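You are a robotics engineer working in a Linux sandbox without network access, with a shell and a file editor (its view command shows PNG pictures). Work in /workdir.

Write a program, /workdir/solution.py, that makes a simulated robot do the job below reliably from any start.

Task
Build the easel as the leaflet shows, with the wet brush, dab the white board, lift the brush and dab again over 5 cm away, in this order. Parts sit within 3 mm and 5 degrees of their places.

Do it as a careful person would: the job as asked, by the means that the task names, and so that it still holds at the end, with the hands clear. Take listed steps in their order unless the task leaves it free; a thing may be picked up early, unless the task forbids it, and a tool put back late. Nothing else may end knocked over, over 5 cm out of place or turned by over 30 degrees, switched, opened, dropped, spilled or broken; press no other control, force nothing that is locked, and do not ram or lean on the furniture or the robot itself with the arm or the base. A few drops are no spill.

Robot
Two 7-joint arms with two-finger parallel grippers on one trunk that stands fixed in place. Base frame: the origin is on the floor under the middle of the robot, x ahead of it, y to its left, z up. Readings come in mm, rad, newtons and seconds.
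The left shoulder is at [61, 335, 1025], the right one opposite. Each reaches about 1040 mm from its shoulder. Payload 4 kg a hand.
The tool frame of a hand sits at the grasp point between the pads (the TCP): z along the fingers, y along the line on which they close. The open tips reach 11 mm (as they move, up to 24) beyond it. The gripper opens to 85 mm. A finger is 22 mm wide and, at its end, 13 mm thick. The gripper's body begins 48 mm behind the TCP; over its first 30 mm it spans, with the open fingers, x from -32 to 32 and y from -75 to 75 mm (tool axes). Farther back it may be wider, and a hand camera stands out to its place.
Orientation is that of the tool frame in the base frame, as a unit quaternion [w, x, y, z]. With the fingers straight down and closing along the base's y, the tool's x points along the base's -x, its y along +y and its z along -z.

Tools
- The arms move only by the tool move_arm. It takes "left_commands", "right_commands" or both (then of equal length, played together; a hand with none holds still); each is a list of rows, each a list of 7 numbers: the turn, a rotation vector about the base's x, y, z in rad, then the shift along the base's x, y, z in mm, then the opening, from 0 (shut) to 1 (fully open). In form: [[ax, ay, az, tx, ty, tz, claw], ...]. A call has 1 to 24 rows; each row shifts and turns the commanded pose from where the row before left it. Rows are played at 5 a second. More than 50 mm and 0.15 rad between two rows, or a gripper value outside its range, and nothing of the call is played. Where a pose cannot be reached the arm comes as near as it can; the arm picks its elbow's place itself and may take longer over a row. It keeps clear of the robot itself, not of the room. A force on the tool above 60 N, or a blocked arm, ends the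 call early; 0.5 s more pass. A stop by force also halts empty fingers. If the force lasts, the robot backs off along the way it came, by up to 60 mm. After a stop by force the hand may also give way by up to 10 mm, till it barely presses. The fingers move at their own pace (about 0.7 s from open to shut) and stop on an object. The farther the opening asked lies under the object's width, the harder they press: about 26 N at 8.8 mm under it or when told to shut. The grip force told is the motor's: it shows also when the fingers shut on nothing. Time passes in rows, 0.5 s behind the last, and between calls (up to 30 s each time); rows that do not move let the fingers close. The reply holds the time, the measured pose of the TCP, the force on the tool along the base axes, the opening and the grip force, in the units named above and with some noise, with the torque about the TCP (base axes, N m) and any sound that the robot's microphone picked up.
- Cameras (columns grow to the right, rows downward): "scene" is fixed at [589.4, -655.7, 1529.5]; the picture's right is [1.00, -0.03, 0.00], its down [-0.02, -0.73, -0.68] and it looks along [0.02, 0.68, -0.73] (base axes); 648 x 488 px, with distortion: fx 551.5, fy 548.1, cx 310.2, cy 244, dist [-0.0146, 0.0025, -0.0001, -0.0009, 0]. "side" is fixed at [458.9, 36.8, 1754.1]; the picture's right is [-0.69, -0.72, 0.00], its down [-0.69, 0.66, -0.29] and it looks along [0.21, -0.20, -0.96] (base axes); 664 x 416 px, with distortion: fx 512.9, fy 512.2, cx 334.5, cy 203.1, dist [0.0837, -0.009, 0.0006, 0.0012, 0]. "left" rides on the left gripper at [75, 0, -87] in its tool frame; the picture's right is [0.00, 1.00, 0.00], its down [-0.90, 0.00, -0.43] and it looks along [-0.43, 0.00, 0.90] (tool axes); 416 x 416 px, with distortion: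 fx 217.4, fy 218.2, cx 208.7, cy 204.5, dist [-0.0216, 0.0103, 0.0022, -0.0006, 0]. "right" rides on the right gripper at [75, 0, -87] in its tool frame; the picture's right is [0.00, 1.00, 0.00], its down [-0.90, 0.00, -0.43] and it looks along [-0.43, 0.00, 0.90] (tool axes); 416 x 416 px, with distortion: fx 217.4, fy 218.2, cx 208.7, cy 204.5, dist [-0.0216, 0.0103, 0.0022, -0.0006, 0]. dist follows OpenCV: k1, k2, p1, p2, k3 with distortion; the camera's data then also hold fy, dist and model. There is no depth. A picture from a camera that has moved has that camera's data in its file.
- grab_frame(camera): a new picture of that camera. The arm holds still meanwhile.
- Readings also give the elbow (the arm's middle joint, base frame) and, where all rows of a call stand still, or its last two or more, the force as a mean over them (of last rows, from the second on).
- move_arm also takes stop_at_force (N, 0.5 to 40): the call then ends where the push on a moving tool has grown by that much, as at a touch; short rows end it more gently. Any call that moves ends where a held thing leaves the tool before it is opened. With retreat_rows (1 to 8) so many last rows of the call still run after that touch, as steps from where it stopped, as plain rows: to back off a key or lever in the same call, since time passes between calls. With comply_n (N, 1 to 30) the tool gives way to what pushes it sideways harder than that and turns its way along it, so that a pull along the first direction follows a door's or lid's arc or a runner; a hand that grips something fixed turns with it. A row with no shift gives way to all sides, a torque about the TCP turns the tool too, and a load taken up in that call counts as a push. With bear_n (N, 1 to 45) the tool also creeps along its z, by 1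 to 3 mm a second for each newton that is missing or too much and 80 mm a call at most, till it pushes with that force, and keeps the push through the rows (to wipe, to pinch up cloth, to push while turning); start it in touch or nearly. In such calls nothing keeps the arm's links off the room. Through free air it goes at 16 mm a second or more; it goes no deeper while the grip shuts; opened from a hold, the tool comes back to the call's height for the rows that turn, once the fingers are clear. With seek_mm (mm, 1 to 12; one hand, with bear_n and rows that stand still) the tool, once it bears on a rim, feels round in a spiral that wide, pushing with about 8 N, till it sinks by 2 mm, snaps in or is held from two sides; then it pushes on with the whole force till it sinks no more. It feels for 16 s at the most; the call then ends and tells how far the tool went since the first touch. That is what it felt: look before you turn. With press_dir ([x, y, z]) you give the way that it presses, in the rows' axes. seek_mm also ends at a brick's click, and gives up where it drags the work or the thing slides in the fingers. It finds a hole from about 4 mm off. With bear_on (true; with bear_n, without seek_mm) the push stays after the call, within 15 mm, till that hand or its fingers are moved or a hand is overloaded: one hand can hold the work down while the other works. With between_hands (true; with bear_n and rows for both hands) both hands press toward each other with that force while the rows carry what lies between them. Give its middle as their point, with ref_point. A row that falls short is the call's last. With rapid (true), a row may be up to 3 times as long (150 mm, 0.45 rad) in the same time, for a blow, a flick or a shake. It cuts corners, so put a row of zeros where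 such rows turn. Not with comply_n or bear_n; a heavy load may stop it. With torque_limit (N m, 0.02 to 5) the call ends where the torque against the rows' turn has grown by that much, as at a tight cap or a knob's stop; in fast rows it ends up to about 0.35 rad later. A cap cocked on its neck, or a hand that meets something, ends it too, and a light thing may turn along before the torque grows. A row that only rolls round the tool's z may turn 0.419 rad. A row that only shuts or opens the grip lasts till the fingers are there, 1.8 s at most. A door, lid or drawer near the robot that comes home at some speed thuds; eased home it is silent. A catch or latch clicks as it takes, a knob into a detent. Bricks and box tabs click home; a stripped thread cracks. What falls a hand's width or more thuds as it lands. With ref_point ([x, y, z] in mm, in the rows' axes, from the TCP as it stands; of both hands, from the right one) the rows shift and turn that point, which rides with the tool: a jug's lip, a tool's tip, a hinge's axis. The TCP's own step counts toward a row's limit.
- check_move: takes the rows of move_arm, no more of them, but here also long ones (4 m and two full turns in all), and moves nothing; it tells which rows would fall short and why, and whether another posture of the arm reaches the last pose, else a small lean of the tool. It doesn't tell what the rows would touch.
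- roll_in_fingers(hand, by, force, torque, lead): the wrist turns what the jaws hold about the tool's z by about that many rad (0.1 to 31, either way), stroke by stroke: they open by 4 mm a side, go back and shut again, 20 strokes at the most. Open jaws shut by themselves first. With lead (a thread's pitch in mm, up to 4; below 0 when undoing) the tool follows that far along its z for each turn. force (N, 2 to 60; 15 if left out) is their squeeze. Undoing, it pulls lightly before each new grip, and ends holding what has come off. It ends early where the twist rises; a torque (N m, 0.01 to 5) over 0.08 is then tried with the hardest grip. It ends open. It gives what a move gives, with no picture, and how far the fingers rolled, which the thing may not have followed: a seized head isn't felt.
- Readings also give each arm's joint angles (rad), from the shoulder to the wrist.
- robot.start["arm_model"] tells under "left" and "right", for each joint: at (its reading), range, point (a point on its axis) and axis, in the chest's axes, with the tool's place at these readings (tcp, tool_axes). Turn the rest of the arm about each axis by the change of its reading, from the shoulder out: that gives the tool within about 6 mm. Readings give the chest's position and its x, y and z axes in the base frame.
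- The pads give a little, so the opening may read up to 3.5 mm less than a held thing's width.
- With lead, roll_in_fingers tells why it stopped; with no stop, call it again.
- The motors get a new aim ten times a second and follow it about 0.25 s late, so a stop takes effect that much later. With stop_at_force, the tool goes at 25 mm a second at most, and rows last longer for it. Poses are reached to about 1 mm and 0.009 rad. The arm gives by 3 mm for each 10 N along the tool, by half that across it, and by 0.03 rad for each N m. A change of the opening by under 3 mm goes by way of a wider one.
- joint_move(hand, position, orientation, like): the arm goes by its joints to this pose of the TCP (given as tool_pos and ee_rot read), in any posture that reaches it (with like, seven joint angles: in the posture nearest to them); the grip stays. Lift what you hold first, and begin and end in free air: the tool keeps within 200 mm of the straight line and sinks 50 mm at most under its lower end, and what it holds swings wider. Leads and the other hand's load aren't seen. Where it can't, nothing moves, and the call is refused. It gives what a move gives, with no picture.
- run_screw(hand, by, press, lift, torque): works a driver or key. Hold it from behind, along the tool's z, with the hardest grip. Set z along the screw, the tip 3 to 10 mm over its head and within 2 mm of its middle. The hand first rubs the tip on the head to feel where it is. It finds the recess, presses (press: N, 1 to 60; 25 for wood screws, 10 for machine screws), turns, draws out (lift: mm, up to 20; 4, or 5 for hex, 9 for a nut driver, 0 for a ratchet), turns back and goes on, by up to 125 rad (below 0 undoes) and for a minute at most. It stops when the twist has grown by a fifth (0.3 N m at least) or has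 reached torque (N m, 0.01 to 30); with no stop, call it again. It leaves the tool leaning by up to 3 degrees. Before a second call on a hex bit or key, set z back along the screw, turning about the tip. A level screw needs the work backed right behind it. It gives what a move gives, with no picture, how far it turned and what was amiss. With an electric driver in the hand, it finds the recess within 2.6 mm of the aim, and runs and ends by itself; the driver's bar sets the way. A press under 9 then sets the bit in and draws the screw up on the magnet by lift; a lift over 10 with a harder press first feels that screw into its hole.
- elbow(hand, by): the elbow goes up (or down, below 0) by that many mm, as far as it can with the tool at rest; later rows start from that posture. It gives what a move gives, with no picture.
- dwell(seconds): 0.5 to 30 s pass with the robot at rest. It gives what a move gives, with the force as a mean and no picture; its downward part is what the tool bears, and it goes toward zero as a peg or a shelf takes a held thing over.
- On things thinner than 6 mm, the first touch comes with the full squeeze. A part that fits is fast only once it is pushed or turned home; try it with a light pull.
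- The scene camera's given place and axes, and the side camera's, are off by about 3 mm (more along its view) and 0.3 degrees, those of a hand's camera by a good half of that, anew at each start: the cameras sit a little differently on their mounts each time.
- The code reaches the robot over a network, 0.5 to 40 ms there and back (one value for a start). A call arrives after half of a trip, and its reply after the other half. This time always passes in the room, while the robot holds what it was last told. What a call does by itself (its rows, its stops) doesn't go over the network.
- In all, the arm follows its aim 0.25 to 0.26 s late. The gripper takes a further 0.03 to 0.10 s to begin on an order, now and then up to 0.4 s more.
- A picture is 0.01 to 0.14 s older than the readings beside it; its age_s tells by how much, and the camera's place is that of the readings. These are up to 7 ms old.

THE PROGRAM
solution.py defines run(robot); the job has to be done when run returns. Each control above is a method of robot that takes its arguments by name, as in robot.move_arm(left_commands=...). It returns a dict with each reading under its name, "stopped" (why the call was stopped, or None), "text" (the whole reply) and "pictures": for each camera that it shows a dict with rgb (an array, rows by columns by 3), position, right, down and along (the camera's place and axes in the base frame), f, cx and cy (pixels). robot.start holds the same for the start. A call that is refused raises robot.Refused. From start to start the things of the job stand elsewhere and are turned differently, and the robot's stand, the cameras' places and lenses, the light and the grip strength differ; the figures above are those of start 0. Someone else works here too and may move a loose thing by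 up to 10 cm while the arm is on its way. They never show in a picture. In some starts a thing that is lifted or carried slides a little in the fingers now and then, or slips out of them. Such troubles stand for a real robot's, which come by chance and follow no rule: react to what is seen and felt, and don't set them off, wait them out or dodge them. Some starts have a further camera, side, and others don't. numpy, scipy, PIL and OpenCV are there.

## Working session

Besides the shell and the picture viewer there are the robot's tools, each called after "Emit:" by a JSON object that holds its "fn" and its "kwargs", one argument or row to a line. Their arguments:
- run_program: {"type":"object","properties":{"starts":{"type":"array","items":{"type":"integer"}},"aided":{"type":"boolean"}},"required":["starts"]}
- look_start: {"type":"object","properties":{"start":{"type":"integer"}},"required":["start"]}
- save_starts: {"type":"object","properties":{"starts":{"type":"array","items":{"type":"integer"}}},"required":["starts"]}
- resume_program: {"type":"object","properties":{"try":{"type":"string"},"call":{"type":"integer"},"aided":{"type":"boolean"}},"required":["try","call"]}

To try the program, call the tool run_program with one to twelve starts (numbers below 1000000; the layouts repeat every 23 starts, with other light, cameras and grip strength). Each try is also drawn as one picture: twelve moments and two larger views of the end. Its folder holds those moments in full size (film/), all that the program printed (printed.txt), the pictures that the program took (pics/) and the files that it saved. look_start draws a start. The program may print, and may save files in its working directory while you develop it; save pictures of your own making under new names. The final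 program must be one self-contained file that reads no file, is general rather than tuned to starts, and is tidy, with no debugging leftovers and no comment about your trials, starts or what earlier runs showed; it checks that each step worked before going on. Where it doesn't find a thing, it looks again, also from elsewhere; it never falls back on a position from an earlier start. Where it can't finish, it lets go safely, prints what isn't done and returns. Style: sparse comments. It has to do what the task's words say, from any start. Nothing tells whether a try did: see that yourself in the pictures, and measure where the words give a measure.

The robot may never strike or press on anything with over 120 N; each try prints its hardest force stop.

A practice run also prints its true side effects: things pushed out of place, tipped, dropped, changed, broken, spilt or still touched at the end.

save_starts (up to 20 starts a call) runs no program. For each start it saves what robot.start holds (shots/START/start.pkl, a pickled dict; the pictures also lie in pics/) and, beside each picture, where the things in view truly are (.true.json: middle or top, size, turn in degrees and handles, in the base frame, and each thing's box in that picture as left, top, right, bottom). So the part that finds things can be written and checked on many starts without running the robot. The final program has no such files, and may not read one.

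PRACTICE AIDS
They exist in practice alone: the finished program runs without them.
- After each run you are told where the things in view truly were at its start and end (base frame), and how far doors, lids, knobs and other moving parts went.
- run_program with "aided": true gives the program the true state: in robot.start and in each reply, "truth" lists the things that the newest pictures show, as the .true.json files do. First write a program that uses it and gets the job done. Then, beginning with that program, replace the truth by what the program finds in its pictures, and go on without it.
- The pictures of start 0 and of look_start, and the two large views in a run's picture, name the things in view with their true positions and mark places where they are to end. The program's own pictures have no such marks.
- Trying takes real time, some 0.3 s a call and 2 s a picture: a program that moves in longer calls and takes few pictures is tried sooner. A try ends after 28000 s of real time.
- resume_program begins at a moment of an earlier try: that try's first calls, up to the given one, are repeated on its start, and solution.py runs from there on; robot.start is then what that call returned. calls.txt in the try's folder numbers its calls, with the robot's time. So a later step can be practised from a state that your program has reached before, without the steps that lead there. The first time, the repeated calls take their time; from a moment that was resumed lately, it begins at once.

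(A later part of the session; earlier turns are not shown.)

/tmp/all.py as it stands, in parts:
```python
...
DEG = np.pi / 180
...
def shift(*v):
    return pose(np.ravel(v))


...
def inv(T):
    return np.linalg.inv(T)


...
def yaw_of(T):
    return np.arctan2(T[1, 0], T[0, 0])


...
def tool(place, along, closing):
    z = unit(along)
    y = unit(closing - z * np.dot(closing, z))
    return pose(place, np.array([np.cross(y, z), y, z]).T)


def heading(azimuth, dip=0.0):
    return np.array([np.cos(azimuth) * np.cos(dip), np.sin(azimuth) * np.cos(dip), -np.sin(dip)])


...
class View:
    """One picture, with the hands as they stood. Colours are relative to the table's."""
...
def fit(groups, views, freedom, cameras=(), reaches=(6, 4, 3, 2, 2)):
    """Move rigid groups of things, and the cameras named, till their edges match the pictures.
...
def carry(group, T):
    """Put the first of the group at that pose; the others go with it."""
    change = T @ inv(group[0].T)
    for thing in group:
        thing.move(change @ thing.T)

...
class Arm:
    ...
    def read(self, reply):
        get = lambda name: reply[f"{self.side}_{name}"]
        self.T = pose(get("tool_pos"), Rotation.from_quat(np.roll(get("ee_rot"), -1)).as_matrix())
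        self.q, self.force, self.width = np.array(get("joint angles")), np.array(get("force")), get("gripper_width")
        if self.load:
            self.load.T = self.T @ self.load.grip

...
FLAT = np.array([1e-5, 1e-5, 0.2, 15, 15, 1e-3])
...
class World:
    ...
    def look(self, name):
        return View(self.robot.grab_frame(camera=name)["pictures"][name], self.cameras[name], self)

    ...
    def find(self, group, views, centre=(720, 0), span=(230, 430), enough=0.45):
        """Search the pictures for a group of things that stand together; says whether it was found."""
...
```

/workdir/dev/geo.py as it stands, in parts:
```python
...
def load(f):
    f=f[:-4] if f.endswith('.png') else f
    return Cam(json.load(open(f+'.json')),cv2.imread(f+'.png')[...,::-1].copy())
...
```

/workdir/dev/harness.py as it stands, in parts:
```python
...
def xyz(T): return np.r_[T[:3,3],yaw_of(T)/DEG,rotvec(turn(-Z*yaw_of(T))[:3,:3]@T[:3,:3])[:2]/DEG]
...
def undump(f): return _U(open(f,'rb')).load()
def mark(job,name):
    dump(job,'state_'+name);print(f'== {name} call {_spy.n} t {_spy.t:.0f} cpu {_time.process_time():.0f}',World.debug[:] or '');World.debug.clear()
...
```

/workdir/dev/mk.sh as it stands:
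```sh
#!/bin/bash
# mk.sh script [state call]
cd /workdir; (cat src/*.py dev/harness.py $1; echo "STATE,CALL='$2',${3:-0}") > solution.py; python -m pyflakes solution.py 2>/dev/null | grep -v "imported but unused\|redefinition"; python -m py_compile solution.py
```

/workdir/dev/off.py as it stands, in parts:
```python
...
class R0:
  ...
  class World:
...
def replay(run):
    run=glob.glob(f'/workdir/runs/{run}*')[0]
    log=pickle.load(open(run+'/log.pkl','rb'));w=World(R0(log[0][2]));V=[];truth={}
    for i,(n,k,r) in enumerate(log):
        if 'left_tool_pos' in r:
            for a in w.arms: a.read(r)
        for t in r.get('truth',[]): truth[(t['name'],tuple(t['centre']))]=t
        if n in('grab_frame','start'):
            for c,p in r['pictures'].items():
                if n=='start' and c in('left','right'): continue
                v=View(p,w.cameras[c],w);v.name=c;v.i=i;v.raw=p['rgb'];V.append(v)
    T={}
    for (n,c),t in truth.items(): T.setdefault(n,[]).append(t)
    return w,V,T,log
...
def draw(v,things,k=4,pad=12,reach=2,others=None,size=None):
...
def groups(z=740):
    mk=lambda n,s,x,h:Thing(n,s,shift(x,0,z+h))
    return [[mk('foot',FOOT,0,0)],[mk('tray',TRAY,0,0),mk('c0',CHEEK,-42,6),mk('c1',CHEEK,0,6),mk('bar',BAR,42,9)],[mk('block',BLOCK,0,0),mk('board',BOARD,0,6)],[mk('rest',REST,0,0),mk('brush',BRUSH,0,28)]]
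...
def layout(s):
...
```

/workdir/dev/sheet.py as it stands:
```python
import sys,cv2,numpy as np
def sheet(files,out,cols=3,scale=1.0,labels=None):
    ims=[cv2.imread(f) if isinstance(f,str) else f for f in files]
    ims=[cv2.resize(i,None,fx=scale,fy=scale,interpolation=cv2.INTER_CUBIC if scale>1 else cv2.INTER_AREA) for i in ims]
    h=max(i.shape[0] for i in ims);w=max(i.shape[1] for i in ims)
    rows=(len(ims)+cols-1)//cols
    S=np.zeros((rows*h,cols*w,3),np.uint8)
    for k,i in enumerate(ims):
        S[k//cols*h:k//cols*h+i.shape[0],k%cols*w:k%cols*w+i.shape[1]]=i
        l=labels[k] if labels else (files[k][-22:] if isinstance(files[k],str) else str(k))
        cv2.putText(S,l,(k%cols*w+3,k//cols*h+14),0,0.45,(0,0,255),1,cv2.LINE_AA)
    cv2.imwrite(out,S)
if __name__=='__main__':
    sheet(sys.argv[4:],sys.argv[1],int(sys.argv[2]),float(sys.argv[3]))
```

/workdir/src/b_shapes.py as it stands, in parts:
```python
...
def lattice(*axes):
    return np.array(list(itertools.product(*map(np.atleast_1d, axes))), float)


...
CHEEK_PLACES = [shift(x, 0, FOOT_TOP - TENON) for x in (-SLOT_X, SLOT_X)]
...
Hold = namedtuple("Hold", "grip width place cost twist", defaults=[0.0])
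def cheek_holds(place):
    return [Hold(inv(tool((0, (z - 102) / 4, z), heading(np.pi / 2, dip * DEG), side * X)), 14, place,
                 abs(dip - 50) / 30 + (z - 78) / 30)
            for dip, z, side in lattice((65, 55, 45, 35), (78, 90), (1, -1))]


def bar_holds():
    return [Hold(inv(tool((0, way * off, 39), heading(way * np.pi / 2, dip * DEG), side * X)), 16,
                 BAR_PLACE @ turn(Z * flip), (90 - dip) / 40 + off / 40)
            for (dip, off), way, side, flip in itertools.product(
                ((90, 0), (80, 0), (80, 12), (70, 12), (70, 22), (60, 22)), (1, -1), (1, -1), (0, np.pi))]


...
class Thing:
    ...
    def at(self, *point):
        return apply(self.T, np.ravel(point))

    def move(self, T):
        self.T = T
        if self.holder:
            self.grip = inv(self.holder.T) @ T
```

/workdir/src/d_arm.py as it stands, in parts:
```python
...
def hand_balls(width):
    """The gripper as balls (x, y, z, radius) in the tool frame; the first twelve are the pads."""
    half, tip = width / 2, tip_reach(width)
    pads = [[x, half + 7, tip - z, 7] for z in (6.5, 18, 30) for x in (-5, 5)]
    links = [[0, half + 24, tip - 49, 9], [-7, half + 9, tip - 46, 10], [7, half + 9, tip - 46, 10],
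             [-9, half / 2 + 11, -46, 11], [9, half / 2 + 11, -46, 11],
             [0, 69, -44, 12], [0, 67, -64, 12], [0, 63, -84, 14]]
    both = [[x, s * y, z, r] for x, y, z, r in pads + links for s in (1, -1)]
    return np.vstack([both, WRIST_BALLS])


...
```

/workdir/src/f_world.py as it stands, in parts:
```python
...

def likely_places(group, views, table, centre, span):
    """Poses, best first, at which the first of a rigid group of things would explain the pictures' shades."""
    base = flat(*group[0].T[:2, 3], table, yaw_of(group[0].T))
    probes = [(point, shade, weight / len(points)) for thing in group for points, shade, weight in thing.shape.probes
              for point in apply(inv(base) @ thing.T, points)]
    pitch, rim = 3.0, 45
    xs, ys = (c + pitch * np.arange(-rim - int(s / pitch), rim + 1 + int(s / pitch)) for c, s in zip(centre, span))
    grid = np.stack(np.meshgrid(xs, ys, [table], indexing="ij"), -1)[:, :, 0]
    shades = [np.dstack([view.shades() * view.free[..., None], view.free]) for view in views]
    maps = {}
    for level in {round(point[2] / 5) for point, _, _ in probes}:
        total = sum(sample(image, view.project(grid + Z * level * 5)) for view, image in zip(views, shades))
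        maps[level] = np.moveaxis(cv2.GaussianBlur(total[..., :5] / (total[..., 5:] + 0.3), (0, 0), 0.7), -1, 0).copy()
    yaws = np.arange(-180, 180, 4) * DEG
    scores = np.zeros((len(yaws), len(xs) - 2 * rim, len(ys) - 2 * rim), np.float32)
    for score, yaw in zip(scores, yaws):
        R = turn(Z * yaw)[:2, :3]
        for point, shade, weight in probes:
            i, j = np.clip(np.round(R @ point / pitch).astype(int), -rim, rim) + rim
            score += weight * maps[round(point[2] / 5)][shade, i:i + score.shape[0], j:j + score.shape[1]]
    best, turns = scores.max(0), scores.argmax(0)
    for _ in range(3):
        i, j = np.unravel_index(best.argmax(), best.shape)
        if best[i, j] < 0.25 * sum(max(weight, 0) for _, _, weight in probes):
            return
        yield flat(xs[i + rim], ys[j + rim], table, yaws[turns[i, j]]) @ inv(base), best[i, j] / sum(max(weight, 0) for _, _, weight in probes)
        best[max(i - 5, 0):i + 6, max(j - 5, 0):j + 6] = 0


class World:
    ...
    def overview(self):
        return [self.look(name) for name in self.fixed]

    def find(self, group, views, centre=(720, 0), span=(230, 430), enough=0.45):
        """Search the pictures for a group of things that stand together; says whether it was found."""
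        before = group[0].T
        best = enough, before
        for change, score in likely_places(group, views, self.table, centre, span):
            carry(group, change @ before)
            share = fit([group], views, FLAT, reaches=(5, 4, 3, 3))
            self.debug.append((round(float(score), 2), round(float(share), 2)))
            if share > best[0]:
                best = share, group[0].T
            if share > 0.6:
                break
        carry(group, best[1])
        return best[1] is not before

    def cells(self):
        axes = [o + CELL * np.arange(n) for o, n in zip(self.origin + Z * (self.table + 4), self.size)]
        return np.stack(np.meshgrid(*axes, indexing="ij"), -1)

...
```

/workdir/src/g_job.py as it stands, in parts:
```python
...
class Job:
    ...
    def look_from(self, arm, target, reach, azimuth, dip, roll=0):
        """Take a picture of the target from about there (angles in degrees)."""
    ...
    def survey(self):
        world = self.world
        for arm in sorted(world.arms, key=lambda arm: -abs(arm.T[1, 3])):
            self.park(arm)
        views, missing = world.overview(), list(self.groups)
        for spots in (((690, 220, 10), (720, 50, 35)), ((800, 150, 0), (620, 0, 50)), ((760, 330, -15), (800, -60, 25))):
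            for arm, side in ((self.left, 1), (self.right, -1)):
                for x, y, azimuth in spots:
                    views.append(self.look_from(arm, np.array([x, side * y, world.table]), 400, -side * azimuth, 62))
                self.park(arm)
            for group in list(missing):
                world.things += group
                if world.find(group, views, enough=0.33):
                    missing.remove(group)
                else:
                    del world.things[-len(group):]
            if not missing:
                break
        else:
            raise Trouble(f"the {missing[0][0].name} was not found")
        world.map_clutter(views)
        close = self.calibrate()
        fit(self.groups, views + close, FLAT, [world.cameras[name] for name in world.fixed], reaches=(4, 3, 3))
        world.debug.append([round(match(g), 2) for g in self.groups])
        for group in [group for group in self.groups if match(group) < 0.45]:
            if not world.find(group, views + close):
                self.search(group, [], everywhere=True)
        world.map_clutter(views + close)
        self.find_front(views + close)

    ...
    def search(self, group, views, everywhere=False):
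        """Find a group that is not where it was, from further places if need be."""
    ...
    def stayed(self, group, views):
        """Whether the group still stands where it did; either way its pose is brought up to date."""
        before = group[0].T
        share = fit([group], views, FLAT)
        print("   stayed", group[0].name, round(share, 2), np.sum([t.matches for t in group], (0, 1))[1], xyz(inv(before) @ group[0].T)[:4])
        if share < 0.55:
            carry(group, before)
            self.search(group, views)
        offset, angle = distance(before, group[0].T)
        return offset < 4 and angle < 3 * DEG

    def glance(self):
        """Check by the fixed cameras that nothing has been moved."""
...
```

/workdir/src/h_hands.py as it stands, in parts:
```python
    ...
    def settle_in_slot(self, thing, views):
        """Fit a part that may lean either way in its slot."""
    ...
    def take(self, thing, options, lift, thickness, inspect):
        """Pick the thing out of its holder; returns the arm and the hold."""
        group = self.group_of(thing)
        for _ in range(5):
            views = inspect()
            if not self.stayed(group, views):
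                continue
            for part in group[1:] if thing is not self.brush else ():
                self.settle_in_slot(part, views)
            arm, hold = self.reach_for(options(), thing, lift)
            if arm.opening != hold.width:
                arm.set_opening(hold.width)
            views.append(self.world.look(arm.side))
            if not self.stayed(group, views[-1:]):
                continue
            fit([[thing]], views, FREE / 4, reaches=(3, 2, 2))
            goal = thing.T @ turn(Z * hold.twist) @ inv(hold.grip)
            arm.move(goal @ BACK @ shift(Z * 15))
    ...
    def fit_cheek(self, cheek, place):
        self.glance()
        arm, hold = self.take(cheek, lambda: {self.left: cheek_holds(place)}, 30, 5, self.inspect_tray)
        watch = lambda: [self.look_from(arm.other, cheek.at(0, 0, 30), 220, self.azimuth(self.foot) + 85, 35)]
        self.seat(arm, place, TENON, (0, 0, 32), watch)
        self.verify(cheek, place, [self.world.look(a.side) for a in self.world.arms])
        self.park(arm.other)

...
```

```bash
cd /workdir; sed -n 48,80p runs/017*/calls.txt | cut -c1-150; cat > /tmp/t.py <<'E'
exec(open('/workdir/dev/off.py').read())
w,V,T,log=replay('017')
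for i in range(50,64):
    n,k,r=log[i]
    print(i,n,r.get('left_tool_pos'),r.get('left_gripper_width'),r.get('left_force'),[(t['centre'],t['yaw'],t['tilt']) for t in r.get('truth',[]) if 'cheek' in t['name']])
print(log[58][2]['text'][:1500])
vs=[v for v in V if 50<=v.i<=66 and v.name in('left','right')]
sheet([v.raw[...,::-1] for v in vs],'out/a.png',3,1.0,[f'{v.i} {v.name}' for v in vs])
E
python /tmp/t.py
```

```text
48 111.5 s elbow
49 116.3 s move_arm
50 116.3 s grab_frame
51 116.4 s grab_frame
52 121.5 s move_arm
53 122.4 s move_arm
54 122.4 s grab_frame
55 127.6 s move_arm
56 127.6 s grab_frame
57 128.9 s move_arm
58 131.4 s move_arm
59 132.3 s move_arm
60 134.2 s move_arm
61 137.9 s move_arm
62 138.8 s move_arm
63 144.7 s move_arm
64 147.5 s move_arm
65 147.5 s grab_frame
66 147.6 s grab_frame
67 149.0 s move_arm
68 151.9 s move_arm
69 154.2 s move_arm
70 155.6 s move_arm
71 157.1 s move_arm
72 157.1 s grab_frame
73 157.2 s grab_frame
74 163.4 s move_arm
75 166.3 s move_arm
76 167.2 s move_arm
77 167.2 s grab_frame
78 167.3 s grab_frame
79 171.0 s move_arm
80 171.1 s grab_frame
50 grab_frame None None None [([655.0, 303.0, 827.0], -87.0, 0), ([657.0, 261.0, 827.0], -87.0, 0)]
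51 grab_frame None None None [([655.0, 303.0, 827.0], -87.0, 0), ([657.0, 261.0, 827.0], -87.0, 0)]
52 move_arm [542.8, 362.0, 899.2] 85.3 [-0.6, 0.4, 0.3] [([655.0, 303.0, 827.0], -87.0, 0), ([657.0, 261.0, 827.0], -87.0, 0)]
53 move_arm [545.4, 359.9, 901.6] 85.3 [0.3, 0.3, -0.8] [([655.0, 303.0, 827.0], -87.0, 0), ([657.0, 261.0, 827.0], -87.0, 0)]
54 grab_frame None None None [([655.0, 303.0, 827.0], -87.0, 0), ([657.0, 261.0, 827.0], -87.0, 0)]
55 move_arm [612.0, 301.3, 873.6] 14.0 [0.9, -0.6, 0.8] [([655.0, 303.0, 827.0], -87.0, 0), ([657.0, 261.0, 827.0], -87.0, 0)]
56 grab_frame None None None [([655.0, 303.0, 827.0], -87.0, 0), ([657.0, 261.0, 827.0], -87.0, 0)]
57 move_arm [622.0, 300.9, 860.0] 14.0 [-0.5, 0.1, 0.1] [([655.0, 303.0, 827.0], -87.0, 0), ([657.0, 261.0, 827.0], -87.0, 0)]
58 move_arm [649.1, 303.1, 824.0] 14.0 [0.3, 0.1, 0.4] [([655.0, 303.0, 827.0], -87.0, 0), ([657.0, 255.0, 827.0], -87.0, 5)]
59 move_arm [649.1, 303.1, 823.1] 5.3 [0.0, 0.2, 0.5] [([655.0, 303.0, 827.0], -88.0, 0), ([657.0, 255.0, 827.0], -87.0, 5)]
60 move_arm [648.3, 303.9, 853.7] 4.8 [-0.6, 0.4, -0.2] [([654.0, 304.0, 858.0], -88.0, 0), ([657.0, 255.0, 827.0], -87.0, 5)]
61 move_arm [647.9, 105.6, 854.2] 4.8 [0.5, -0.1, -0.8] [([654.0, 104.0, 859.0], -105.0, 0), ([657.0, 255.0, 827.0], -87.0, 5)]
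62 move_arm [647.6, 105.9, 858.1] 4.8 [-0.1, -0.4, 0.7] [([653.0, 104.0, 862.0], -105.0, 0), ([657.0, 255.0, 827.0], -87.0, 5)]
63 move_arm [647.6, 105.9, 858.0] 4.8 [0.3, 0.4, 0.1] [([653.0, 104.0, 862.0], -105.0, 0), ([657.0, 255.0, 827.0], -87.0, 5)]
t: 131.4
left_tool_pos: [649.1, 303.1, 824.0]
left_ee_rot: [-0.009, 0.954, 0.019, 0.3]
left_force: [0.3, 0.1, 0.4]
left_moment: [0.0, -0.03, -0.01]
left_gripper_width: 14.0
left_grasp_force: 0.0
left_joint angles: [0.091, 0.674, 0.009, 1.967, -0.616, -0.127, 0.51]
left_elbow: [323.2, 311.1, 1353.9]
right_tool_pos: [429.5, -329.3, 1080.6]
right_ee_rot: [-0.054, 0.954, 0.016, 0.295]
right_force: [0.2, 0.0, 0.5]
right_moment: [-0.01, -0.03, -0.03]
right_gripper_width: 85.0
right_grasp_force: 0.0
right_joint angles: [0.372, -0.279, 0.4, 2.143, -0.049, 0.661, 0.11]
right_elbow: [-43.5, -377.0, 1430.6]
left joints allow a turn about the tool's z of: [5.585, -5.236]
chest position: [-0.0, 0.0, 1024.9]
chest axes: [[1.0, 0.0, 0.0], [0.0, 1.0, 0.0], [0.0, 0.0, 1.0]]
```

View /workdir/out/a.png

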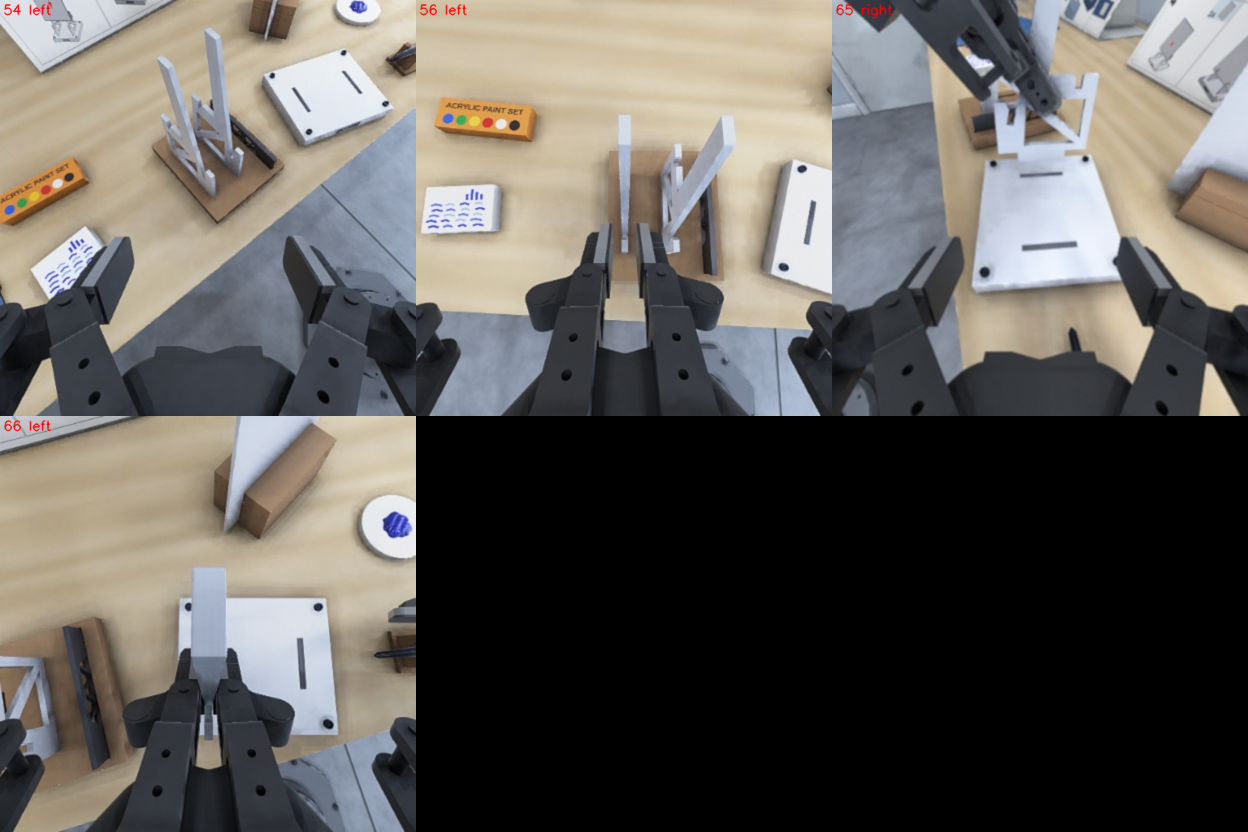

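```bash
cd /workdir; python - <<'E'
import re
def sub(f,a,b):
    s=open(f).read(); assert s.count(a)==1,(f,a,s.count(a)); open(f,'w').write(s.replace(a,b))
sub('src/b_shapes.py','''    return [Hold(inv(tool((0, (z - 102) / 4, z), heading(np.pi / 2, dip * DEG), side * X)), 14, place,
                 abs(dip - 50) / 30 + (z - 78) / 30)
            for dip, z, side in lattice((65, 55, 45, 35), (78, 90), (1, -1))]''','''    return [Hold(shift(Z * 6) @ inv(tool((0, (z - 102) / 4, z), heading(np.pi / 2, dip * DEG), side * X)), 14, place,
                 abs(dip - 45) / 30 + (z - 74) / 30)
            for dip, z, side in lattice((62, 53, 44, 35), (74, 88), (1, -1))]''')
sub('src/d_arm.py','''    links = [[0, half + 24, tip - 49, 9], [-7,''','''    links = [[-4, half + 23, tip - 49, 11], [4, half + 23, tip - 49, 11], [0, half / 2 + 46, tip / 2 - 47, 10], [-7,''')
sub('src/g_job.py','''        before = group[0].T
        share = fit([group], views, FLAT)
        print("   stayed", group[0].name, round(share, 2), np.sum([t.matches for t in group], (0, 1))[1], xyz(inv(before) @ group[0].T)[:4])
        if share < 0.55:
            carry(group, before)
            self.search(group, views)
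''','''        before, poses = group[0].T, [thing.T for thing in group]
        share = fit([group], views, FLAT)
        if group[0] in (self.tray, self.block):
            for part in group[1:]:
                self.settle_in_slot(part, views)
            share = fit([group], views, FLAT, reaches=(2, 2))
        print("   stayed", group[0].name, round(share, 2), np.sum([t.matches for t in group], 1).ravel().round(), xyz(inv(before) @ group[0].T)[:4])
        if share < 0.45:
            for thing, T in zip(group, poses):
                thing.T = T
            self.search(group, views)
        elif share < 0.6:
            self.world.find(group, views, before[:2, 3], (130, 130), share + 0.12)
''')
sub('src/h_hands.py','''            for part in group[1:] if thing is not self.brush else ():
                self.settle_in_slot(part, views)
''','')
E
cat > /tmp/x.py <<'E'
def go(job):
    job.fit_cheek(job.cheeks[1],CHEEK_PLACES[1]);mark(job,'cheek1')
    job.glance()
    arm, hold = job.take(job.bar, lambda: {job.left: bar_holds()}, 30, 5, job.inspect_tray)
    mark(job,'barheld')
    arm.move(shift(-60,-120,120)@arm.aim)
    for az in (70,100):
        job.look_from(job.right, job.bar.at(0,0,10), 170, az, 20)
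    job.world.look('left')
E
dev/mk.sh /tmp/x.py '017*/state_cheek0.pkl' 76
```

```text
(no output)
```

Emit:
{"fn": "resume_program", "kwargs": {
  "try": "017_start16",
  "call": 76,
  "aided": true
}}

```text
start 16: the program ran to its end; ended at 226 s after 29 calls; force stops 0; side effects: easel cheek1 is still touched; picture: runs/018_start16/film.png
truly, at the start (base frame, mm): easel foot middle [641.0, 61.0, 752.0], turned -105.0 degrees; easel cheek middle [655.0, 303.0, 827.0], turned -87.0 degrees; easel cheek middle [657.0, 261.0, 827.0], turned -87.0 degrees; cross bar middle [658.0, 219.0, 764.0], turned 3.0 degrees; white board middle [831.0, -15.0, 848.0], turned -56.0 degrees; wet brush middle [604.0, -136.0, 768.0], turned -100.0 degrees; brush rest middle [604.0, -136.0, 755.0], turned -100.0 degrees; easel parts holder middle [656.0, 261.0, 749.0], turned -87.0 degrees; grey joint bracket middle [625.0, -350.0, 756.0], turned -90.0 degrees; mini canvas middle [650.0, 485.0, 748.0], turned -85.0 degrees; mixing slab middle [745.0, -145.0, 746.0], turned -90.0 degrees
truly, at the end (base frame, mm): easel foot middle [641.0, 61.0, 752.0], turned -105.0 degrees; easel cheek middle [654.0, 104.0, 828.0], turned -105.0 degrees; easel cheek middle [619.0, 30.0, 860.0], turned -105.0 degrees; cross bar middle [657.0, 219.0, 764.0], turned 3.0 degrees; white board middle [831.0, -15.0, 848.0], turned -56.0 degrees; wet brush middle [604.0, -136.0, 768.0], turned -100.0 degrees; brush rest middle [604.0, -136.0, 755.0], turned -100.0 degrees; white board holder middle [831.0, -15.0, 765.0], turned -56.0 degrees; mixing slab middle [745.0, -145.0, 746.0], turned -90.0 degrees; easel parts holder middle [656.0, 261.0, 749.0], turned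 -87.0 degrees; grey joint bracket middle [625.0, -350.0, 756.0], turned -90.0 degrees; grey joint bracket middle [625.0, -435.0, 756.0], turned -90.0 degrees; blue servo middle [735.0, -365.0, 760.0], turned -90.0 degrees; arm turntable middle [640.0, -545.0, 753.0], turned -90.0 degrees
   slot cheek 0.83 [-1.73  0.42  0.07  0.28  0.18  4.81]
   slot cross bar 0.86 [-0.23  0.81 -0.04  0.06 -0.19 -2.  ]
   stayed parts tray 0.74 [ 94. 159. 176. 213.  34.  40.] [0.36 0.48 0.   0.28]
   hold cheek left 4 0.4 0.0 [ 0.66  0.57  0.49  2.08 -0.67 -0.06  0.34]
   slot cheek 1.0 [-0.19 -0.31  0.02 -0.01 -0.23  0.1 ]
   slot cross bar 0.35 [ 0.45 -0.27  0.02 -0.25  0.02 -6.39]
   stayed parts tray 0.51 [ 20. 126. 105. 105.  14.  40.] [ 0.76  0.18  0.   -0.97]
   approach None [-0.37  0.73  0.77  0.2  -0.11  0.29] [-0.6 -0.2  0.2]
   width 4.6 [1.4 0.4 1.2]
   lifted None 4.6 [-0.3 -0.4  0.1]
   stayed foot 0.04 [  7. 260.  12. 240.] [-2.04  1.3   0.   -0.22]
   search foot
Traceback (most recent call last):
  File "solution.py", line 1240, in run
    go(job)
    ~~^^^^^
  File "solution.py", line 1245, in go
    job.fit_cheek(job.cheeks[1],CHEEK_PLACES[1]);mark(job,'cheek1')
    ~~~~~~~~~~~~~^^^^^^^^^^^^^^^^^^^^^^^^^^^^^^^
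  File "solution.py", line 1175, in fit_cheek
    self.seat(arm, place, TENON, (0, 0, 32), watch)
    ~~~~~~~~~^^^^^^^^^^^^^^^^^^^^^^^^^^^^^^^^^^^^^^
  File "solution.py", line 1132, in seat
    if not self.stayed(self.easel, views):
           ~~~~~~~~~~~^^^^^^^^^^^^^^^^^^^
  File "solution.py", line 990, in stayed
    self.search(group, views)
    ~~~~~~~~~~~^^^^^^^^^^^^^^
  File "solution.py", line 976, in search
    raise Trouble(f"the {group[0].name} was not found again")
<run_path>.Trouble: the foot was not found again
== end call 105 t 226 cpu 16 [np.float64(0.28), (0.49, 0.52), (0.43, 0.15), (0.42, 0.08), np.float64(0.42), np.float64(0.55), np.float64(0.48), (0.5, 0.54), (0.46, 0.43), (0.38, 0.4), (0.57, 0.45), (0.48, 0.11), (0.46, 0.15), (0.58, 0.38), (0.48, 0.07), (0.46, 0.09), (0.6, 0.38), (0.49, 0.07), (0.46, 0.09)]
```

```bash
cd /workdir; cat >> dev/off.py <<'E'
def loadjob(f):
    "state pickle -> job (no robot)"
    g=globals()
    if '_U' not in g: exec(open('/workdir/dev/harness.py').read().split('def mark')[0],g)
    return undump(glob.glob('/workdir/runs/'+f)[0])
def rerun(job,run,lo=0,hi=9999,names=None):
    "views of a run's log, made with the job's world"
    log=pickle.load(open(glob.glob(f'/workdir/runs/{run}*')[0]+'/log.pkl','rb'));w=job.world;V=[]
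    for i,(n,k,r) in enumerate(log):
        if i>hi: break
        if 'left_tool_pos' in r:
            for a in w.arms: a.read(r)
        if n=='grab_frame' and i>=lo:
            for c,p in r['pictures'].items():
                if names and c not in names: continue
                v=View(p,w.cameras[c],w);v.name=c;v.i=i;v.raw=p['rgb'];V.append(v)
    return V,log
E
cat > /tmp/t.py <<'E'
exec(open('/workdir/dev/off.py').read())
job=loadjob('017*/state_cheek0.pkl')
V,log=rerun(job,'018',0,2)
print(len(V),[xyz(t.T) for t in job.easel])
sheet([draw(v,job.easel,size=560,pad=40) for v in V],'out/a.png',2)
for g in job.groups:
    b=g[0].T;print(fit([g],V,FLAT,reaches=(3,)),[t.matches for t in g]);carry(g,b)
E
python /tmp/t.py
```

```text
2 [array([ 640.85,   61.12,  740.62, -105.29,   -0.  ,    0.  ]), array([ 652.5 ,  103.14,  747.67, -105.35,    0.03,   -0.48])]
0.2814199261716987 [[(45.91025161743164, 227), (91.54608154296875, 92)], [(18.450305938720703, 235), (0.0, 0)]]
0.4245690108950013 [[(1.4023213386535645, 61), (66.42659759521484, 172)], [(1.299377202987671, 71), (224.65383911132812, 299)], [(6.0434370040893555, 46), (15.629202842712402, 94)]]
0.5469309073101838 [[(26.697471618652344, 80), (69.52825927734375, 112)], [(38.3875617980957, 196), (183.153564453125, 193)]]
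0.4834255654901207 [[(8.752115249633789, 106), (82.54957580566406, 104)], [(33.98762893676758, 145), (119.80744171142578, 152)]]
```

View /workdir/out/a.png

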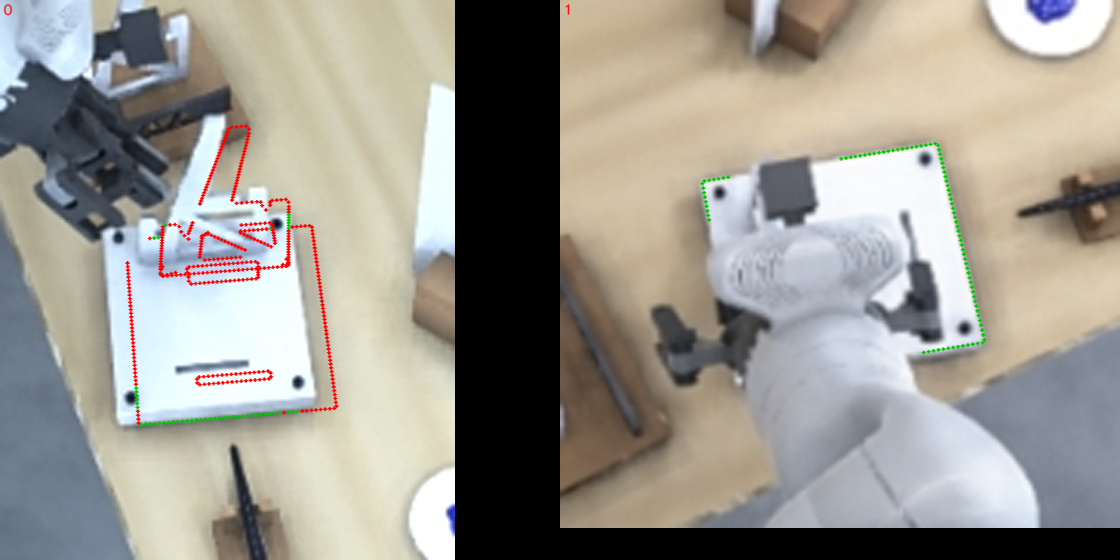

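```bash
cd /workdir; cat > /tmp/t.py <<'E'
exec(open('/workdir/dev/off.py').read())
for s in range(40):
    st=pickle.load(open(f'shots/{s}/start.pkl','rb'));w=World(R0(st));G,T=layout(s);w.things=sum(G,[])
    out=[]
    for c in w.fixed:
        v=View(st['pictures'][c],w.cameras[c],w);res=[]
        for reaches in((4,3,3),(14,10,7,5,3,3)):
            w.cameras[c].error=np.zeros(6)
            fit(G,[v],FLAT*1e-4,[w.cameras[c]],reaches=reaches)
            f,e=np.sum([t.matches for t in w.things],(0,1));res.append(round(f/e,2))
        out.append((c,res,(w.cameras[c].error*[57,57,57,1,1,1]).round(1).tolist()))
    print(s,*out)
E
python /tmp/t.py | sed 's/np.float64//g'
```

```text
0 ('scene', [(0.84), (0.84)], [-0.2, -0.2, 0.1, 1.7, 0.4, -4.6]) ('side', [(0.87), (0.87)], [0.1, 0.0, -0.0, -2.5, -1.1, -1.5])
1 ('scene', [(0.83), (0.84)], [-0.2, 0.0, 0.0, -0.6, 0.7, 0.1]) ('side', [(0.89), (0.89)], [-0.1, 0.2, -0.2, -0.9, 0.4, -0.6])
2 ('scene', [(0.84), (0.85)], [-0.2, -0.0, 0.3, 1.5, 1.3, -2.7]) ('side', [(0.82), (0.82)], [-0.0, -0.0, 0.0, -2.5, 1.1, -2.7])
3 ('scene', [(0.29), (0.81)], [-0.5, 0.4, 0.2, -0.3, -0.1, 2.0]) ('side', [(0.88), (0.88)], [-0.1, 0.1, -0.3, -0.5, 0.8, 1.7])
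4 ('scene', [(0.83), (0.83)], [-0.2, 0.2, 0.0, -1.3, 0.1, 0.5]) ('side', [(0.87), (0.88)], [-0.0, -0.1, -0.1, -1.2, -1.1, -2.6])
5 ('scene', [(0.86), (0.85)], [-0.0, 0.1, -0.1, -2.7, 0.5, -1.9]) ('side', [(0.87), (0.87)], [-0.1, 0.2, -0.1, 0.5, 1.1, -2.6])
6 ('scene', [(0.75), (0.75)], [-0.0, -0.1, 0.0, -0.0, -0.5, -6.0]) ('side', [(0.82), (0.83)], [0.1, 0.2, 0.2, 1.1, 1.5, -0.4])
7 ('scene', [(0.88), (0.88)], [0.1, 0.2, -0.1, 0.4, -1.5, 1.9]) ('side', [(0.83), (0.83)], [0.0, 0.2, -0.1, 0.5, 0.3, -0.8])
8 ('scene', [(0.37), (0.84)], [-0.4, 0.3, 0.2, 0.5, 1.9, 1.8]) ('side', [(0.82), (0.82)], [0.0, -0.0, -0.2, -0.5, -1.8, 1.5])
9 ('scene', [(0.36), (0.81)], [-0.5, 0.2, 0.2, -1.8, 0.2, -1.0]) ('side', [(0.85), (0.85)], [0.0, 0.1, 0.1, -0.1, -0.7, 0.6])
10 ('scene', [(0.8), (0.8)], [-0.0, 0.1, -0.0, -2.7, 1.6, 1.8]) ('side', [(0.86), (0.87)], [-0.1, 0.1, -0.2, 2.4, 1.2, -2.2])
11 ('scene', [(0.83), (0.83)], [-0.1, -0.3, -0.2, -1.2, -0.9, -1.9]) ('side', [(0.87), (0.87)], [-0.0, 0.1, -0.0, -0.7, -0.6, -2.2])
12 ('scene', [(0.87), (0.87)], [-0.2, 0.3, -0.1, -1.2, -0.1, 6.8]) ('side', [(0.84), (0.84)], [-0.1, 0.0, -0.2, 0.9, -1.3, -1.7])
13 ('scene', [(0.87), (0.87)], [-0.3, 0.3, -0.2, -0.9, -2.6, 5.9]) ('side', [(0.91), (0.91)], [-0.0, 0.2, -0.0, -1.1, 0.1, -3.1])
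14 ('scene', [(0.81), (0.81)], [-0.1, 0.0, -0.3, 0.9, 1.1, 3.4]) ('side', [(0.86), (0.86)], [-0.1, 0.1, -0.0, -0.1, 0.7, -1.4])
15 ('scene', [(0.81), (0.81)], [-0.0, 0.1, 0.1, -1.6, -0.8, 4.7]) ('side', [(0.88), (0.88)], [-0.1, 0.1, 0.1, -1.9, 0.0, -2.5])
16 ('scene', [(0.17), (0.78)], [-0.3, 0.4, 0.2, 1.5, 1.2, 0.8]) ('side', [(0.83), (0.83)], [-0.0, -0.1, -0.2, -0.1, 0.7, -3.1])
17 ('scene', [(0.87), (0.87)], [-0.3, -0.1, 0.1, 1.4, -2.1, 2.5]) ('side', [(0.87), (0.87)], [0.1, 0.0, -0.1, -0.5, 0.3, 0.2])
18 ('scene', [(0.84), (0.84)], [-0.3, 0.1, 0.2, -0.8, -0.5, -3.7]) ('side', [(0.87), (0.87)], [-0.1, 0.1, 0.0, -0.3, 0.3, 0.8])
19 ('scene', [(0.86), (0.87)], [0.1, 0.3, 0.1, 2.4, -0.8, 1.4]) ('side', [(0.7), (0.7)], [0.0, 0.1, 0.0, 0.3, -0.2, -3.3])
20 ('scene', [(0.84), (0.86)], [-0.3, 0.1, -0.0, -1.6, 0.3, -1.0]) ('side', [(0.84), (0.84)], [-0.1, -0.1, -0.0, 0.1, -1.9, 2.3])
21 ('scene', [(0.91), (0.9)], [-0.2, 0.4, 0.2, -1.6, -0.1, -4.9]) ('side', [(0.86), (0.86)], [-0.1, 0.1, -0.1, -1.4, 0.8, -2.0])
22 ('scene', [(0.84), (0.84)], [-0.0, 0.3, 0.3, -1.0, -0.4, -1.0]) ('side', [(0.87), (0.87)], [-0.0, -0.0, 0.1, -0.6, -0.3, -0.5])
23 ('scene', [(0.78), (0.78)], [0.2, -0.2, 0.1, 1.4, -0.1, -2.0]) ('side', [(0.83), (0.83)], [0.1, 0.1, 0.2, -2.3, 1.1, 2.3])
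24 ('scene', [(0.83), (0.83)], [0.1, 0.2, 0.1, -1.0, -0.9, 1.1]) ('side', [(0.9), (0.9)], [-0.0, 0.2, -0.1, -1.6, 1.4, -0.6])
25 ('scene', [(0.85), (0.85)], [-0.3, -0.2, 0.0, 1.5, -1.4, -0.2]) ('side', [(0.84), (0.84)], [0.1, -0.1, -0.0, -1.7, -0.2, -1.2])
26 ('scene', [(0.83), (0.83)], [0.0, 0.3, 0.0, 1.4, -0.1, -3.0]) ('side', [(0.82), (0.82)], [-0.1, -0.0, 0.1, -0.8, 0.6, -1.5])
27 ('scene', [(0.81), (0.81)], [0.0, 0.3, -0.0, -3.3, 0.2, 2.5]) ('side', [(0.9), (0.9)], [-0.0, -0.1, 0.1, -0.1, -1.1, -1.8])
28 ('scene', [(0.85), (0.85)], [-0.2, -0.2, -0.3, 3.2, -1.4, -4.0]) ('side', [(0.91), (0.91)], [0.0, 0.1, -0.2, -0.8, 0.3, 4.4])
29 ('scene', [(0.82), (0.83)], [-0.3, -0.2, 0.3, -0.8, 0.4, 0.2]) ('side', [(0.86), (0.86)], [-0.0, 0.1, -0.1, -1.0, 2.2, 0.4])
30 ('scene', [(0.81), (0.81)], [-0.1, -0.2, -0.2, 0.2, 1.2, 3.2]) ('side', [(0.89), (0.89)], [-0.1, 0.1, 0.1, 1.4, 0.0, -2.3])
31 ('scene', [(0.77), (0.77)], [0.0, 0.1, 0.1, -0.8, -0.6, -1.2]) ('side', [(0.82), (0.82)], [-0.0, 0.1, -0.1, -0.5, -0.9, 4.0])
32 ('scene', [(0.89), (0.89)], [0.1, 0.1, -0.2, -1.7, -2.0, 2.0]) ('side', [(0.85), (0.86)], [-0.0, 0.1, -0.0, 0.1, -0.6, 1.7])
33 ('scene', [(0.84), (0.84)], [-0.2, 0.0, -0.0, -1.8, 1.1, -2.3]) ('side', [(0.82), (0.82)], [0.0, -0.1, -0.2, -0.4, -0.7, -0.7])
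34 ('scene', [(0.79), (0.79)], [-0.3, 0.2, 0.0, -2.4, 0.7, -0.9]) ('side', [(0.81), (0.81)], [-0.0, 0.0, 0.0, -0.9, 0.1, 2.7])
35 ('scene', [(0.79), (0.79)], [-0.2, -0.2, -0.1, -2.7, 1.3, 1.6]) ('side', [(0.86), (0.86)], [-0.1, 0.2, -0.1, 0.1, 0.1, -2.6])
36 ('scene', [(0.74), (0.74)], [0.1, -0.1, -0.4, -0.0, -0.1, -3.3]) ('side', [(0.82), (0.82)], [-0.0, 0.0, -0.1, 0.5, -0.3, -3.2])
37 ('scene', [(0.87), (0.87)], [-0.1, 0.1, -0.1, -2.3, 2.0, 3.3]) ('side', [(0.91), (0.91)], [0.1, -0.1, 0.0, -0.8, 0.4, -0.3])
38 ('scene', [(0.75), (0.77)], [-0.1, 0.0, 0.1, -2.1, 2.0, -4.8]) ('side', [(0.86), (0.85)], [-0.2, 0.1, 0.1, -0.4, 0.8, -5.1])
39 ('scene', [(0.81), (0.81)], [-0.0, 0.1, -0.1, 1.8, -0.9, -2.1]) ('side', [(0.83), (0.84)], [-0.1, 0.1, -0.3, -0.1, 0.8, 2.1])
```

```bash
cd /workdir; cat > dev/sub.py <<'E'
def sub(f,a,b):
    f='/workdir/src/'+f;s=open(f).read(); assert s.count(a)==1,(f,a,s.count(a)); open(f,'w').write(s.replace(a,b))
E
python - <<'E'
import sys;sys.path.insert(0,'dev')
from sub import sub
sub('f_world.py','def likely_places(group, views, table, centre, span):','def likely_places(group, views, table, centre, span, swing):')
sub('f_world.py','yaws = np.arange(-180, 180, 4) * DEG','yaws = yaw_of(base) + np.arange(-swing, swing, 4) * DEG')
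sub('f_world.py','''    def find(self, group, views, centre=(720, 0), span=(230, 430), enough=0.45):''','''    def find(self, group, views, centre=(720, 0), span=(230, 430), enough=0.45, swing=88):''')
sub('f_world.py','self.table, centre, span):','self.table, centre, span, swing):')
sub('f_world.py','''    def cells(self):''','''    def align(self, views):
        """Work out how the fixed cameras sit on their mounts from the things already found."""
        for view in views:
            view.camera.error = np.zeros(6)
        fit([self.things], views, FLAT / 1e4, [view.camera for view in views], reaches=(14, 10, 7, 5, 3))

    def cells(self):''')
sub('g_job.py','''        views, missing = world.overview(), list(self.groups)
''','''        overview, missing = world.overview(), list(self.groups)
        views = list(overview)
''')
sub('g_job.py','''                if world.find(group, views, enough=0.33):
                    missing.remove(group)
''','''                if world.find(group, views, enough=0.36, swing=180):
                    missing.remove(group)
                    world.align(overview)
''')
sub('g_job.py','''            if not world.find(group, views + close):
                self.search(group, [], everywhere=True)''','''            if not world.find(group, views + close, swing=180):
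                self.search(group, [], everywhere=True)''')
E
cat > /tmp/x.py <<'E'
def go(job):
    job.survey();mark(job,'survey')
    for k in(0,1): job.fit_cheek(job.cheeks[k],CHEEK_PLACES[k]);mark(job,f'cheek{k}')
    job.glance()
    arm, hold = job.take(job.bar, lambda: {job.left: bar_holds()}, 30, 5, job.inspect_tray)
    mark(job,'barheld')
    arm.move(shift(-60,-120,160)@arm.aim)
    for az in (70,100):
        job.look_from(job.right, job.bar.at(0,0,10), 170, az, 20)
    job.world.look('left');mark(job,'barseen')
E
dev/mk.sh /tmp/x.py
```

```text
(no output)
```

Emit:
{"fn": "run_program", "kwargs": {
  "starts": [16],
  "aided": true
}}

```text
start 16: the program ran to its end; ended at 244 s after 123 calls; force stops 0; side effects: none; picture: runs/019_start16/film.png
truly, at the start (base frame, mm): easel foot middle [641.0, 61.0, 752.0], turned -105.0 degrees; easel cheek middle [655.0, 303.0, 827.0], turned -87.0 degrees; easel cheek middle [657.0, 261.0, 827.0], turned -87.0 degrees; cross bar middle [658.0, 219.0, 764.0], turned 3.0 degrees; white board middle [831.0, -15.0, 848.0], turned -56.0 degrees; wet brush middle [604.0, -136.0, 768.0], turned -100.0 degrees; brush rest middle [604.0, -136.0, 755.0], turned -100.0 degrees; easel parts holder middle [656.0, 261.0, 749.0], turned -87.0 degrees; grey joint bracket middle [625.0, -350.0, 756.0], turned -90.0 degrees; mini canvas middle [650.0, 485.0, 748.0], turned -85.0 degrees; mixing slab middle [745.0, -145.0, 746.0], turned -90.0 degrees
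truly, at the end (base frame, mm): easel foot middle [641.0, 61.0, 752.0], turned -105.0 degrees; easel cheek middle [654.0, 104.0, 828.0], turned -105.0 degrees; easel cheek middle [630.0, 17.0, 828.0], turned -105.0 degrees; cross bar middle [658.0, 219.0, 764.0], turned 3.0 degrees; white board middle [831.0, -15.0, 848.0], turned -56.0 degrees; wet brush middle [604.0, -136.0, 768.0], turned -100.0 degrees; grey joint bracket middle [625.0, -350.0, 756.0], turned -90.0 degrees; grey joint bracket middle [625.0, -435.0, 756.0], turned -90.0 degrees; easel parts holder middle [656.0, 261.0, 749.0], turned -87.0 degrees; brush rest middle [604.0, -136.0, 755.0], turned -100.0 degrees; mini canvas middle [650.0, 485.0, 748.0], turned -85.0 degrees; blue servo middle [735.0, -365.0, 760.0], turned -90.0 degrees; arm turntable middle [640.0, -545.0, 753.0], turned -90.0 degrees
0.36 0.18] [-2.2  1.   6.2]
   home False [0.04 0.66 0.7  0.2  0.69 0.45] [-4.6  2.8 18.8]
   stayed foot 0.69 [334. 380. 161. 335.] [-0.04 -0.01 -0.   -0.07]
   verify cheek 0.48 [ 1.14  0.31  0.94 -0.05  0.15 -0.33]
== cheek0 call 77 t 162 cpu 31 [np.float64(0.97), np.float64(0.77), np.float64(0.82), np.float64(0.79)]
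   slot cheek 0.75 [ 0.13  0.09 -0.    0.01  0.14 -0.16]
   slot cross bar 0.95 [ 0.09  0.04 -0.   -0.07 -0.04  1.08]
   stayed parts tray 0.78 [123. 160. 153. 204.  42.  44.] [-0.57  0.23 -0.    0.23]
   hold cheek left 4 0.4 0.0 [ 0.46  0.53  0.32  2.09 -0.19 -0.09 -0.09]
   slot cheek 1.0 [-0.19 -0.12  0.   -0.09 -0.04  0.11]
   slot cross bar 0.26 [ 0.43 -0.36  0.01  0.09  0.   -3.05]
   stayed parts tray 0.58 [ 42. 124. 105. 105.  12.  45.] [ 0.95 -0.13 -0.   -0.12]
   approach None [-1.84  0.21 -0.09  0.24 -0.07  0.24] [-0.3 -1.3  0.4]
   width 5.3 [-0.1 -0.2  0. ]
   lifted None 4.8 [ 0.9 -0.1 -0.2]
   stayed foot 0.59 [210. 274.  91. 237.] [-0.12 -0.57  0.    0.31]
   load cheek 0.3 [ 0.12 -0.35  1.04 -0.03  0.13  0.12] [ 19. 226.   0.  14.]
   above [ 0.16  0.98 15.77  0.03  0.05 -0.02]
   down True [-0.18  0.73  0.78  0.01  0.09 -0.02] [-1.   0.   0.6]
   home True [ 0.11  0.74  0.55  0.13  0.41 -0.01] [0.1 0.9 0.7]
   stayed foot 0.44 [201. 275. 164. 333.  54. 335.] [-0.05  0.18  0.   -0.13]
   search foot
Traceback (most recent call last):
  File "solution.py", line 1248, in run
    go(job)
    ~~^^^^^
  File "solution.py", line 1254, in go
    for k in(0,1): job.fit_cheek(job.cheeks[k],CHEEK_PLACES[k]);mark(job,f'cheek{k}')
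                   ~~~~~~~~~~~~~^^^^^^^^^^^^^^^^^^^^^^^^^^^^^^^
  File "solution.py", line 1184, in fit_cheek
    self.verify(cheek, place, [self.world.look(a.side) for a in self.world.arms])
    ~~~~~~~~~~~^^^^^^^^^^^^^^^^^^^^^^^^^^^^^^^^^^^^^^^^^^^^^^^^^^^^^^^^^^^^^^^^^^
  File "solution.py", line 1197, in verify
    self.stayed(self.easel, views)
    ~~~~~~~~~~~^^^^^^^^^^^^^^^^^^^
  File "solution.py", line 998, in stayed
    self.search(group, views)
    ~~~~~~~~~~~^^^^^^^^^^^^^^
  File "solution.py", line 984, in search
    raise Trouble(f"the {group[0].name} was not found again")
<run_path>.Trouble: the foot was not found again
== end call 123 t 244 cpu 52 [np.float64(0.69), np.float64(0.67), np.float64(0.82), np.float64(0.79), (0.52, 0.58), (0.43, 0.56), (0.38, 0.5), (0.63, 0.63), (0.69, 0.43), (0.52, 0.12), (0.48, 0.12), (0.7, 0.42), (0.5, 0.09), (0.48, 0.09), (0.71, 0.43), (0.5, 0.11), (0.5, 0.09)]
```

```bash
cd /workdir; head -20 runs/019*/printed.txt | cut -c1-330; cat > /tmp/t.py <<'E'
exec(open('/workdir/dev/off.py').read())
job=loadjob('019*/state_cheek0.pkl')
c=job.cheeks[1];job.groups[1].remove(c)
V,log=rerun(job,'019',88,101,('left','right'))
print([(v.i,v.name) for v in V])
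c.T=job.foot.T@CHEEK_PLACES[1]
sheet([draw(v,job.easel+[c],size=500,pad=20) for v in V[-4:]],'out/a.png',2)
E
python /tmp/t.py
```

```text
== survey call 46 t 107 cpu 26 [(0.62, 0.73), (0.72, 0.69), (0.75, 0.72), (0.81, 0.69), [np.float64(0.96), np.float64(0.65), np.float64(0.73), np.float64(0.73)], (1, 0.71, 3.8), (1, 0.64, 5.6), (1, 0.74, 5.7), (1, 0.63, 8.1), np.float64(-1.8518958396574896)]
   slot cheek 0.77 [-0.05  0.22 -0.03 -0.09  0.27  0.02]
   slot cheek 0.79 [-0.1   0.29 -0.04  0.13  0.3   0.01]
   slot cross bar 0.97 [ 0.04  0.78  0.01 -0.07 -0.03  0.94]
   stayed parts tray 0.81 [124. 149. 139. 181. 162. 205.  43.  44.] [ 0.19  0.14 -0.    0.07]
   hold cheek left 4 0.3 0.0 [-0.45  0.66 -0.79  2.1  -1.24 -0.55  1.27]
   slot cheek 0.98 [-0.09  0.38 -0.    0.06  0.06  0.04]
   slot cheek 0.84 [-0.22  0.14  0.02  0.17  0.04  0.19]
   slot cross bar 0.21 [-0.1  -0.16 -0.01  0.13 -0.05 -1.23]
   stayed parts tray 0.69 [ 39. 107. 103. 105. 118. 143.   7.  34.] [ 0.51  0.3   0.   -0.25]
   approach None [-0.13 -0.4   0.38  0.09  0.11  0.06] [-0.5 -0.5 -0.7]
   width 4.8 [ 0.   0.  -0.1]
   lifted None 4.8 [ 0.3 -0.2  0.4]
   stayed foot 0.9 [326. 363.] [ 0.42 -0.26  0.    0.05]
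   load cheek 0.72 [ 0.16  0.17  0.67 -0.01  0.04  0.09] [154. 206.  11.  24.]
   above [-1.06  0.28 17.09  0.51 -0.09  0.35]
   down True [-0.47  2.54 12.56  0.51  0.32  0.03] [0.5 1.  0.6]
   stayed foot 0.9 [324. 358.] [-0.03  0.01 -0.   -0.03]
   load cheek 0.73 [ 0.02 -0.29  0.17  0.03  0.02 -0.  ] [157. 207.  10.  23.]
   above [-0.54  0.17 16.11  0.13  0.21  0.16]
[(95, 'right'), (96, 'left')]
```

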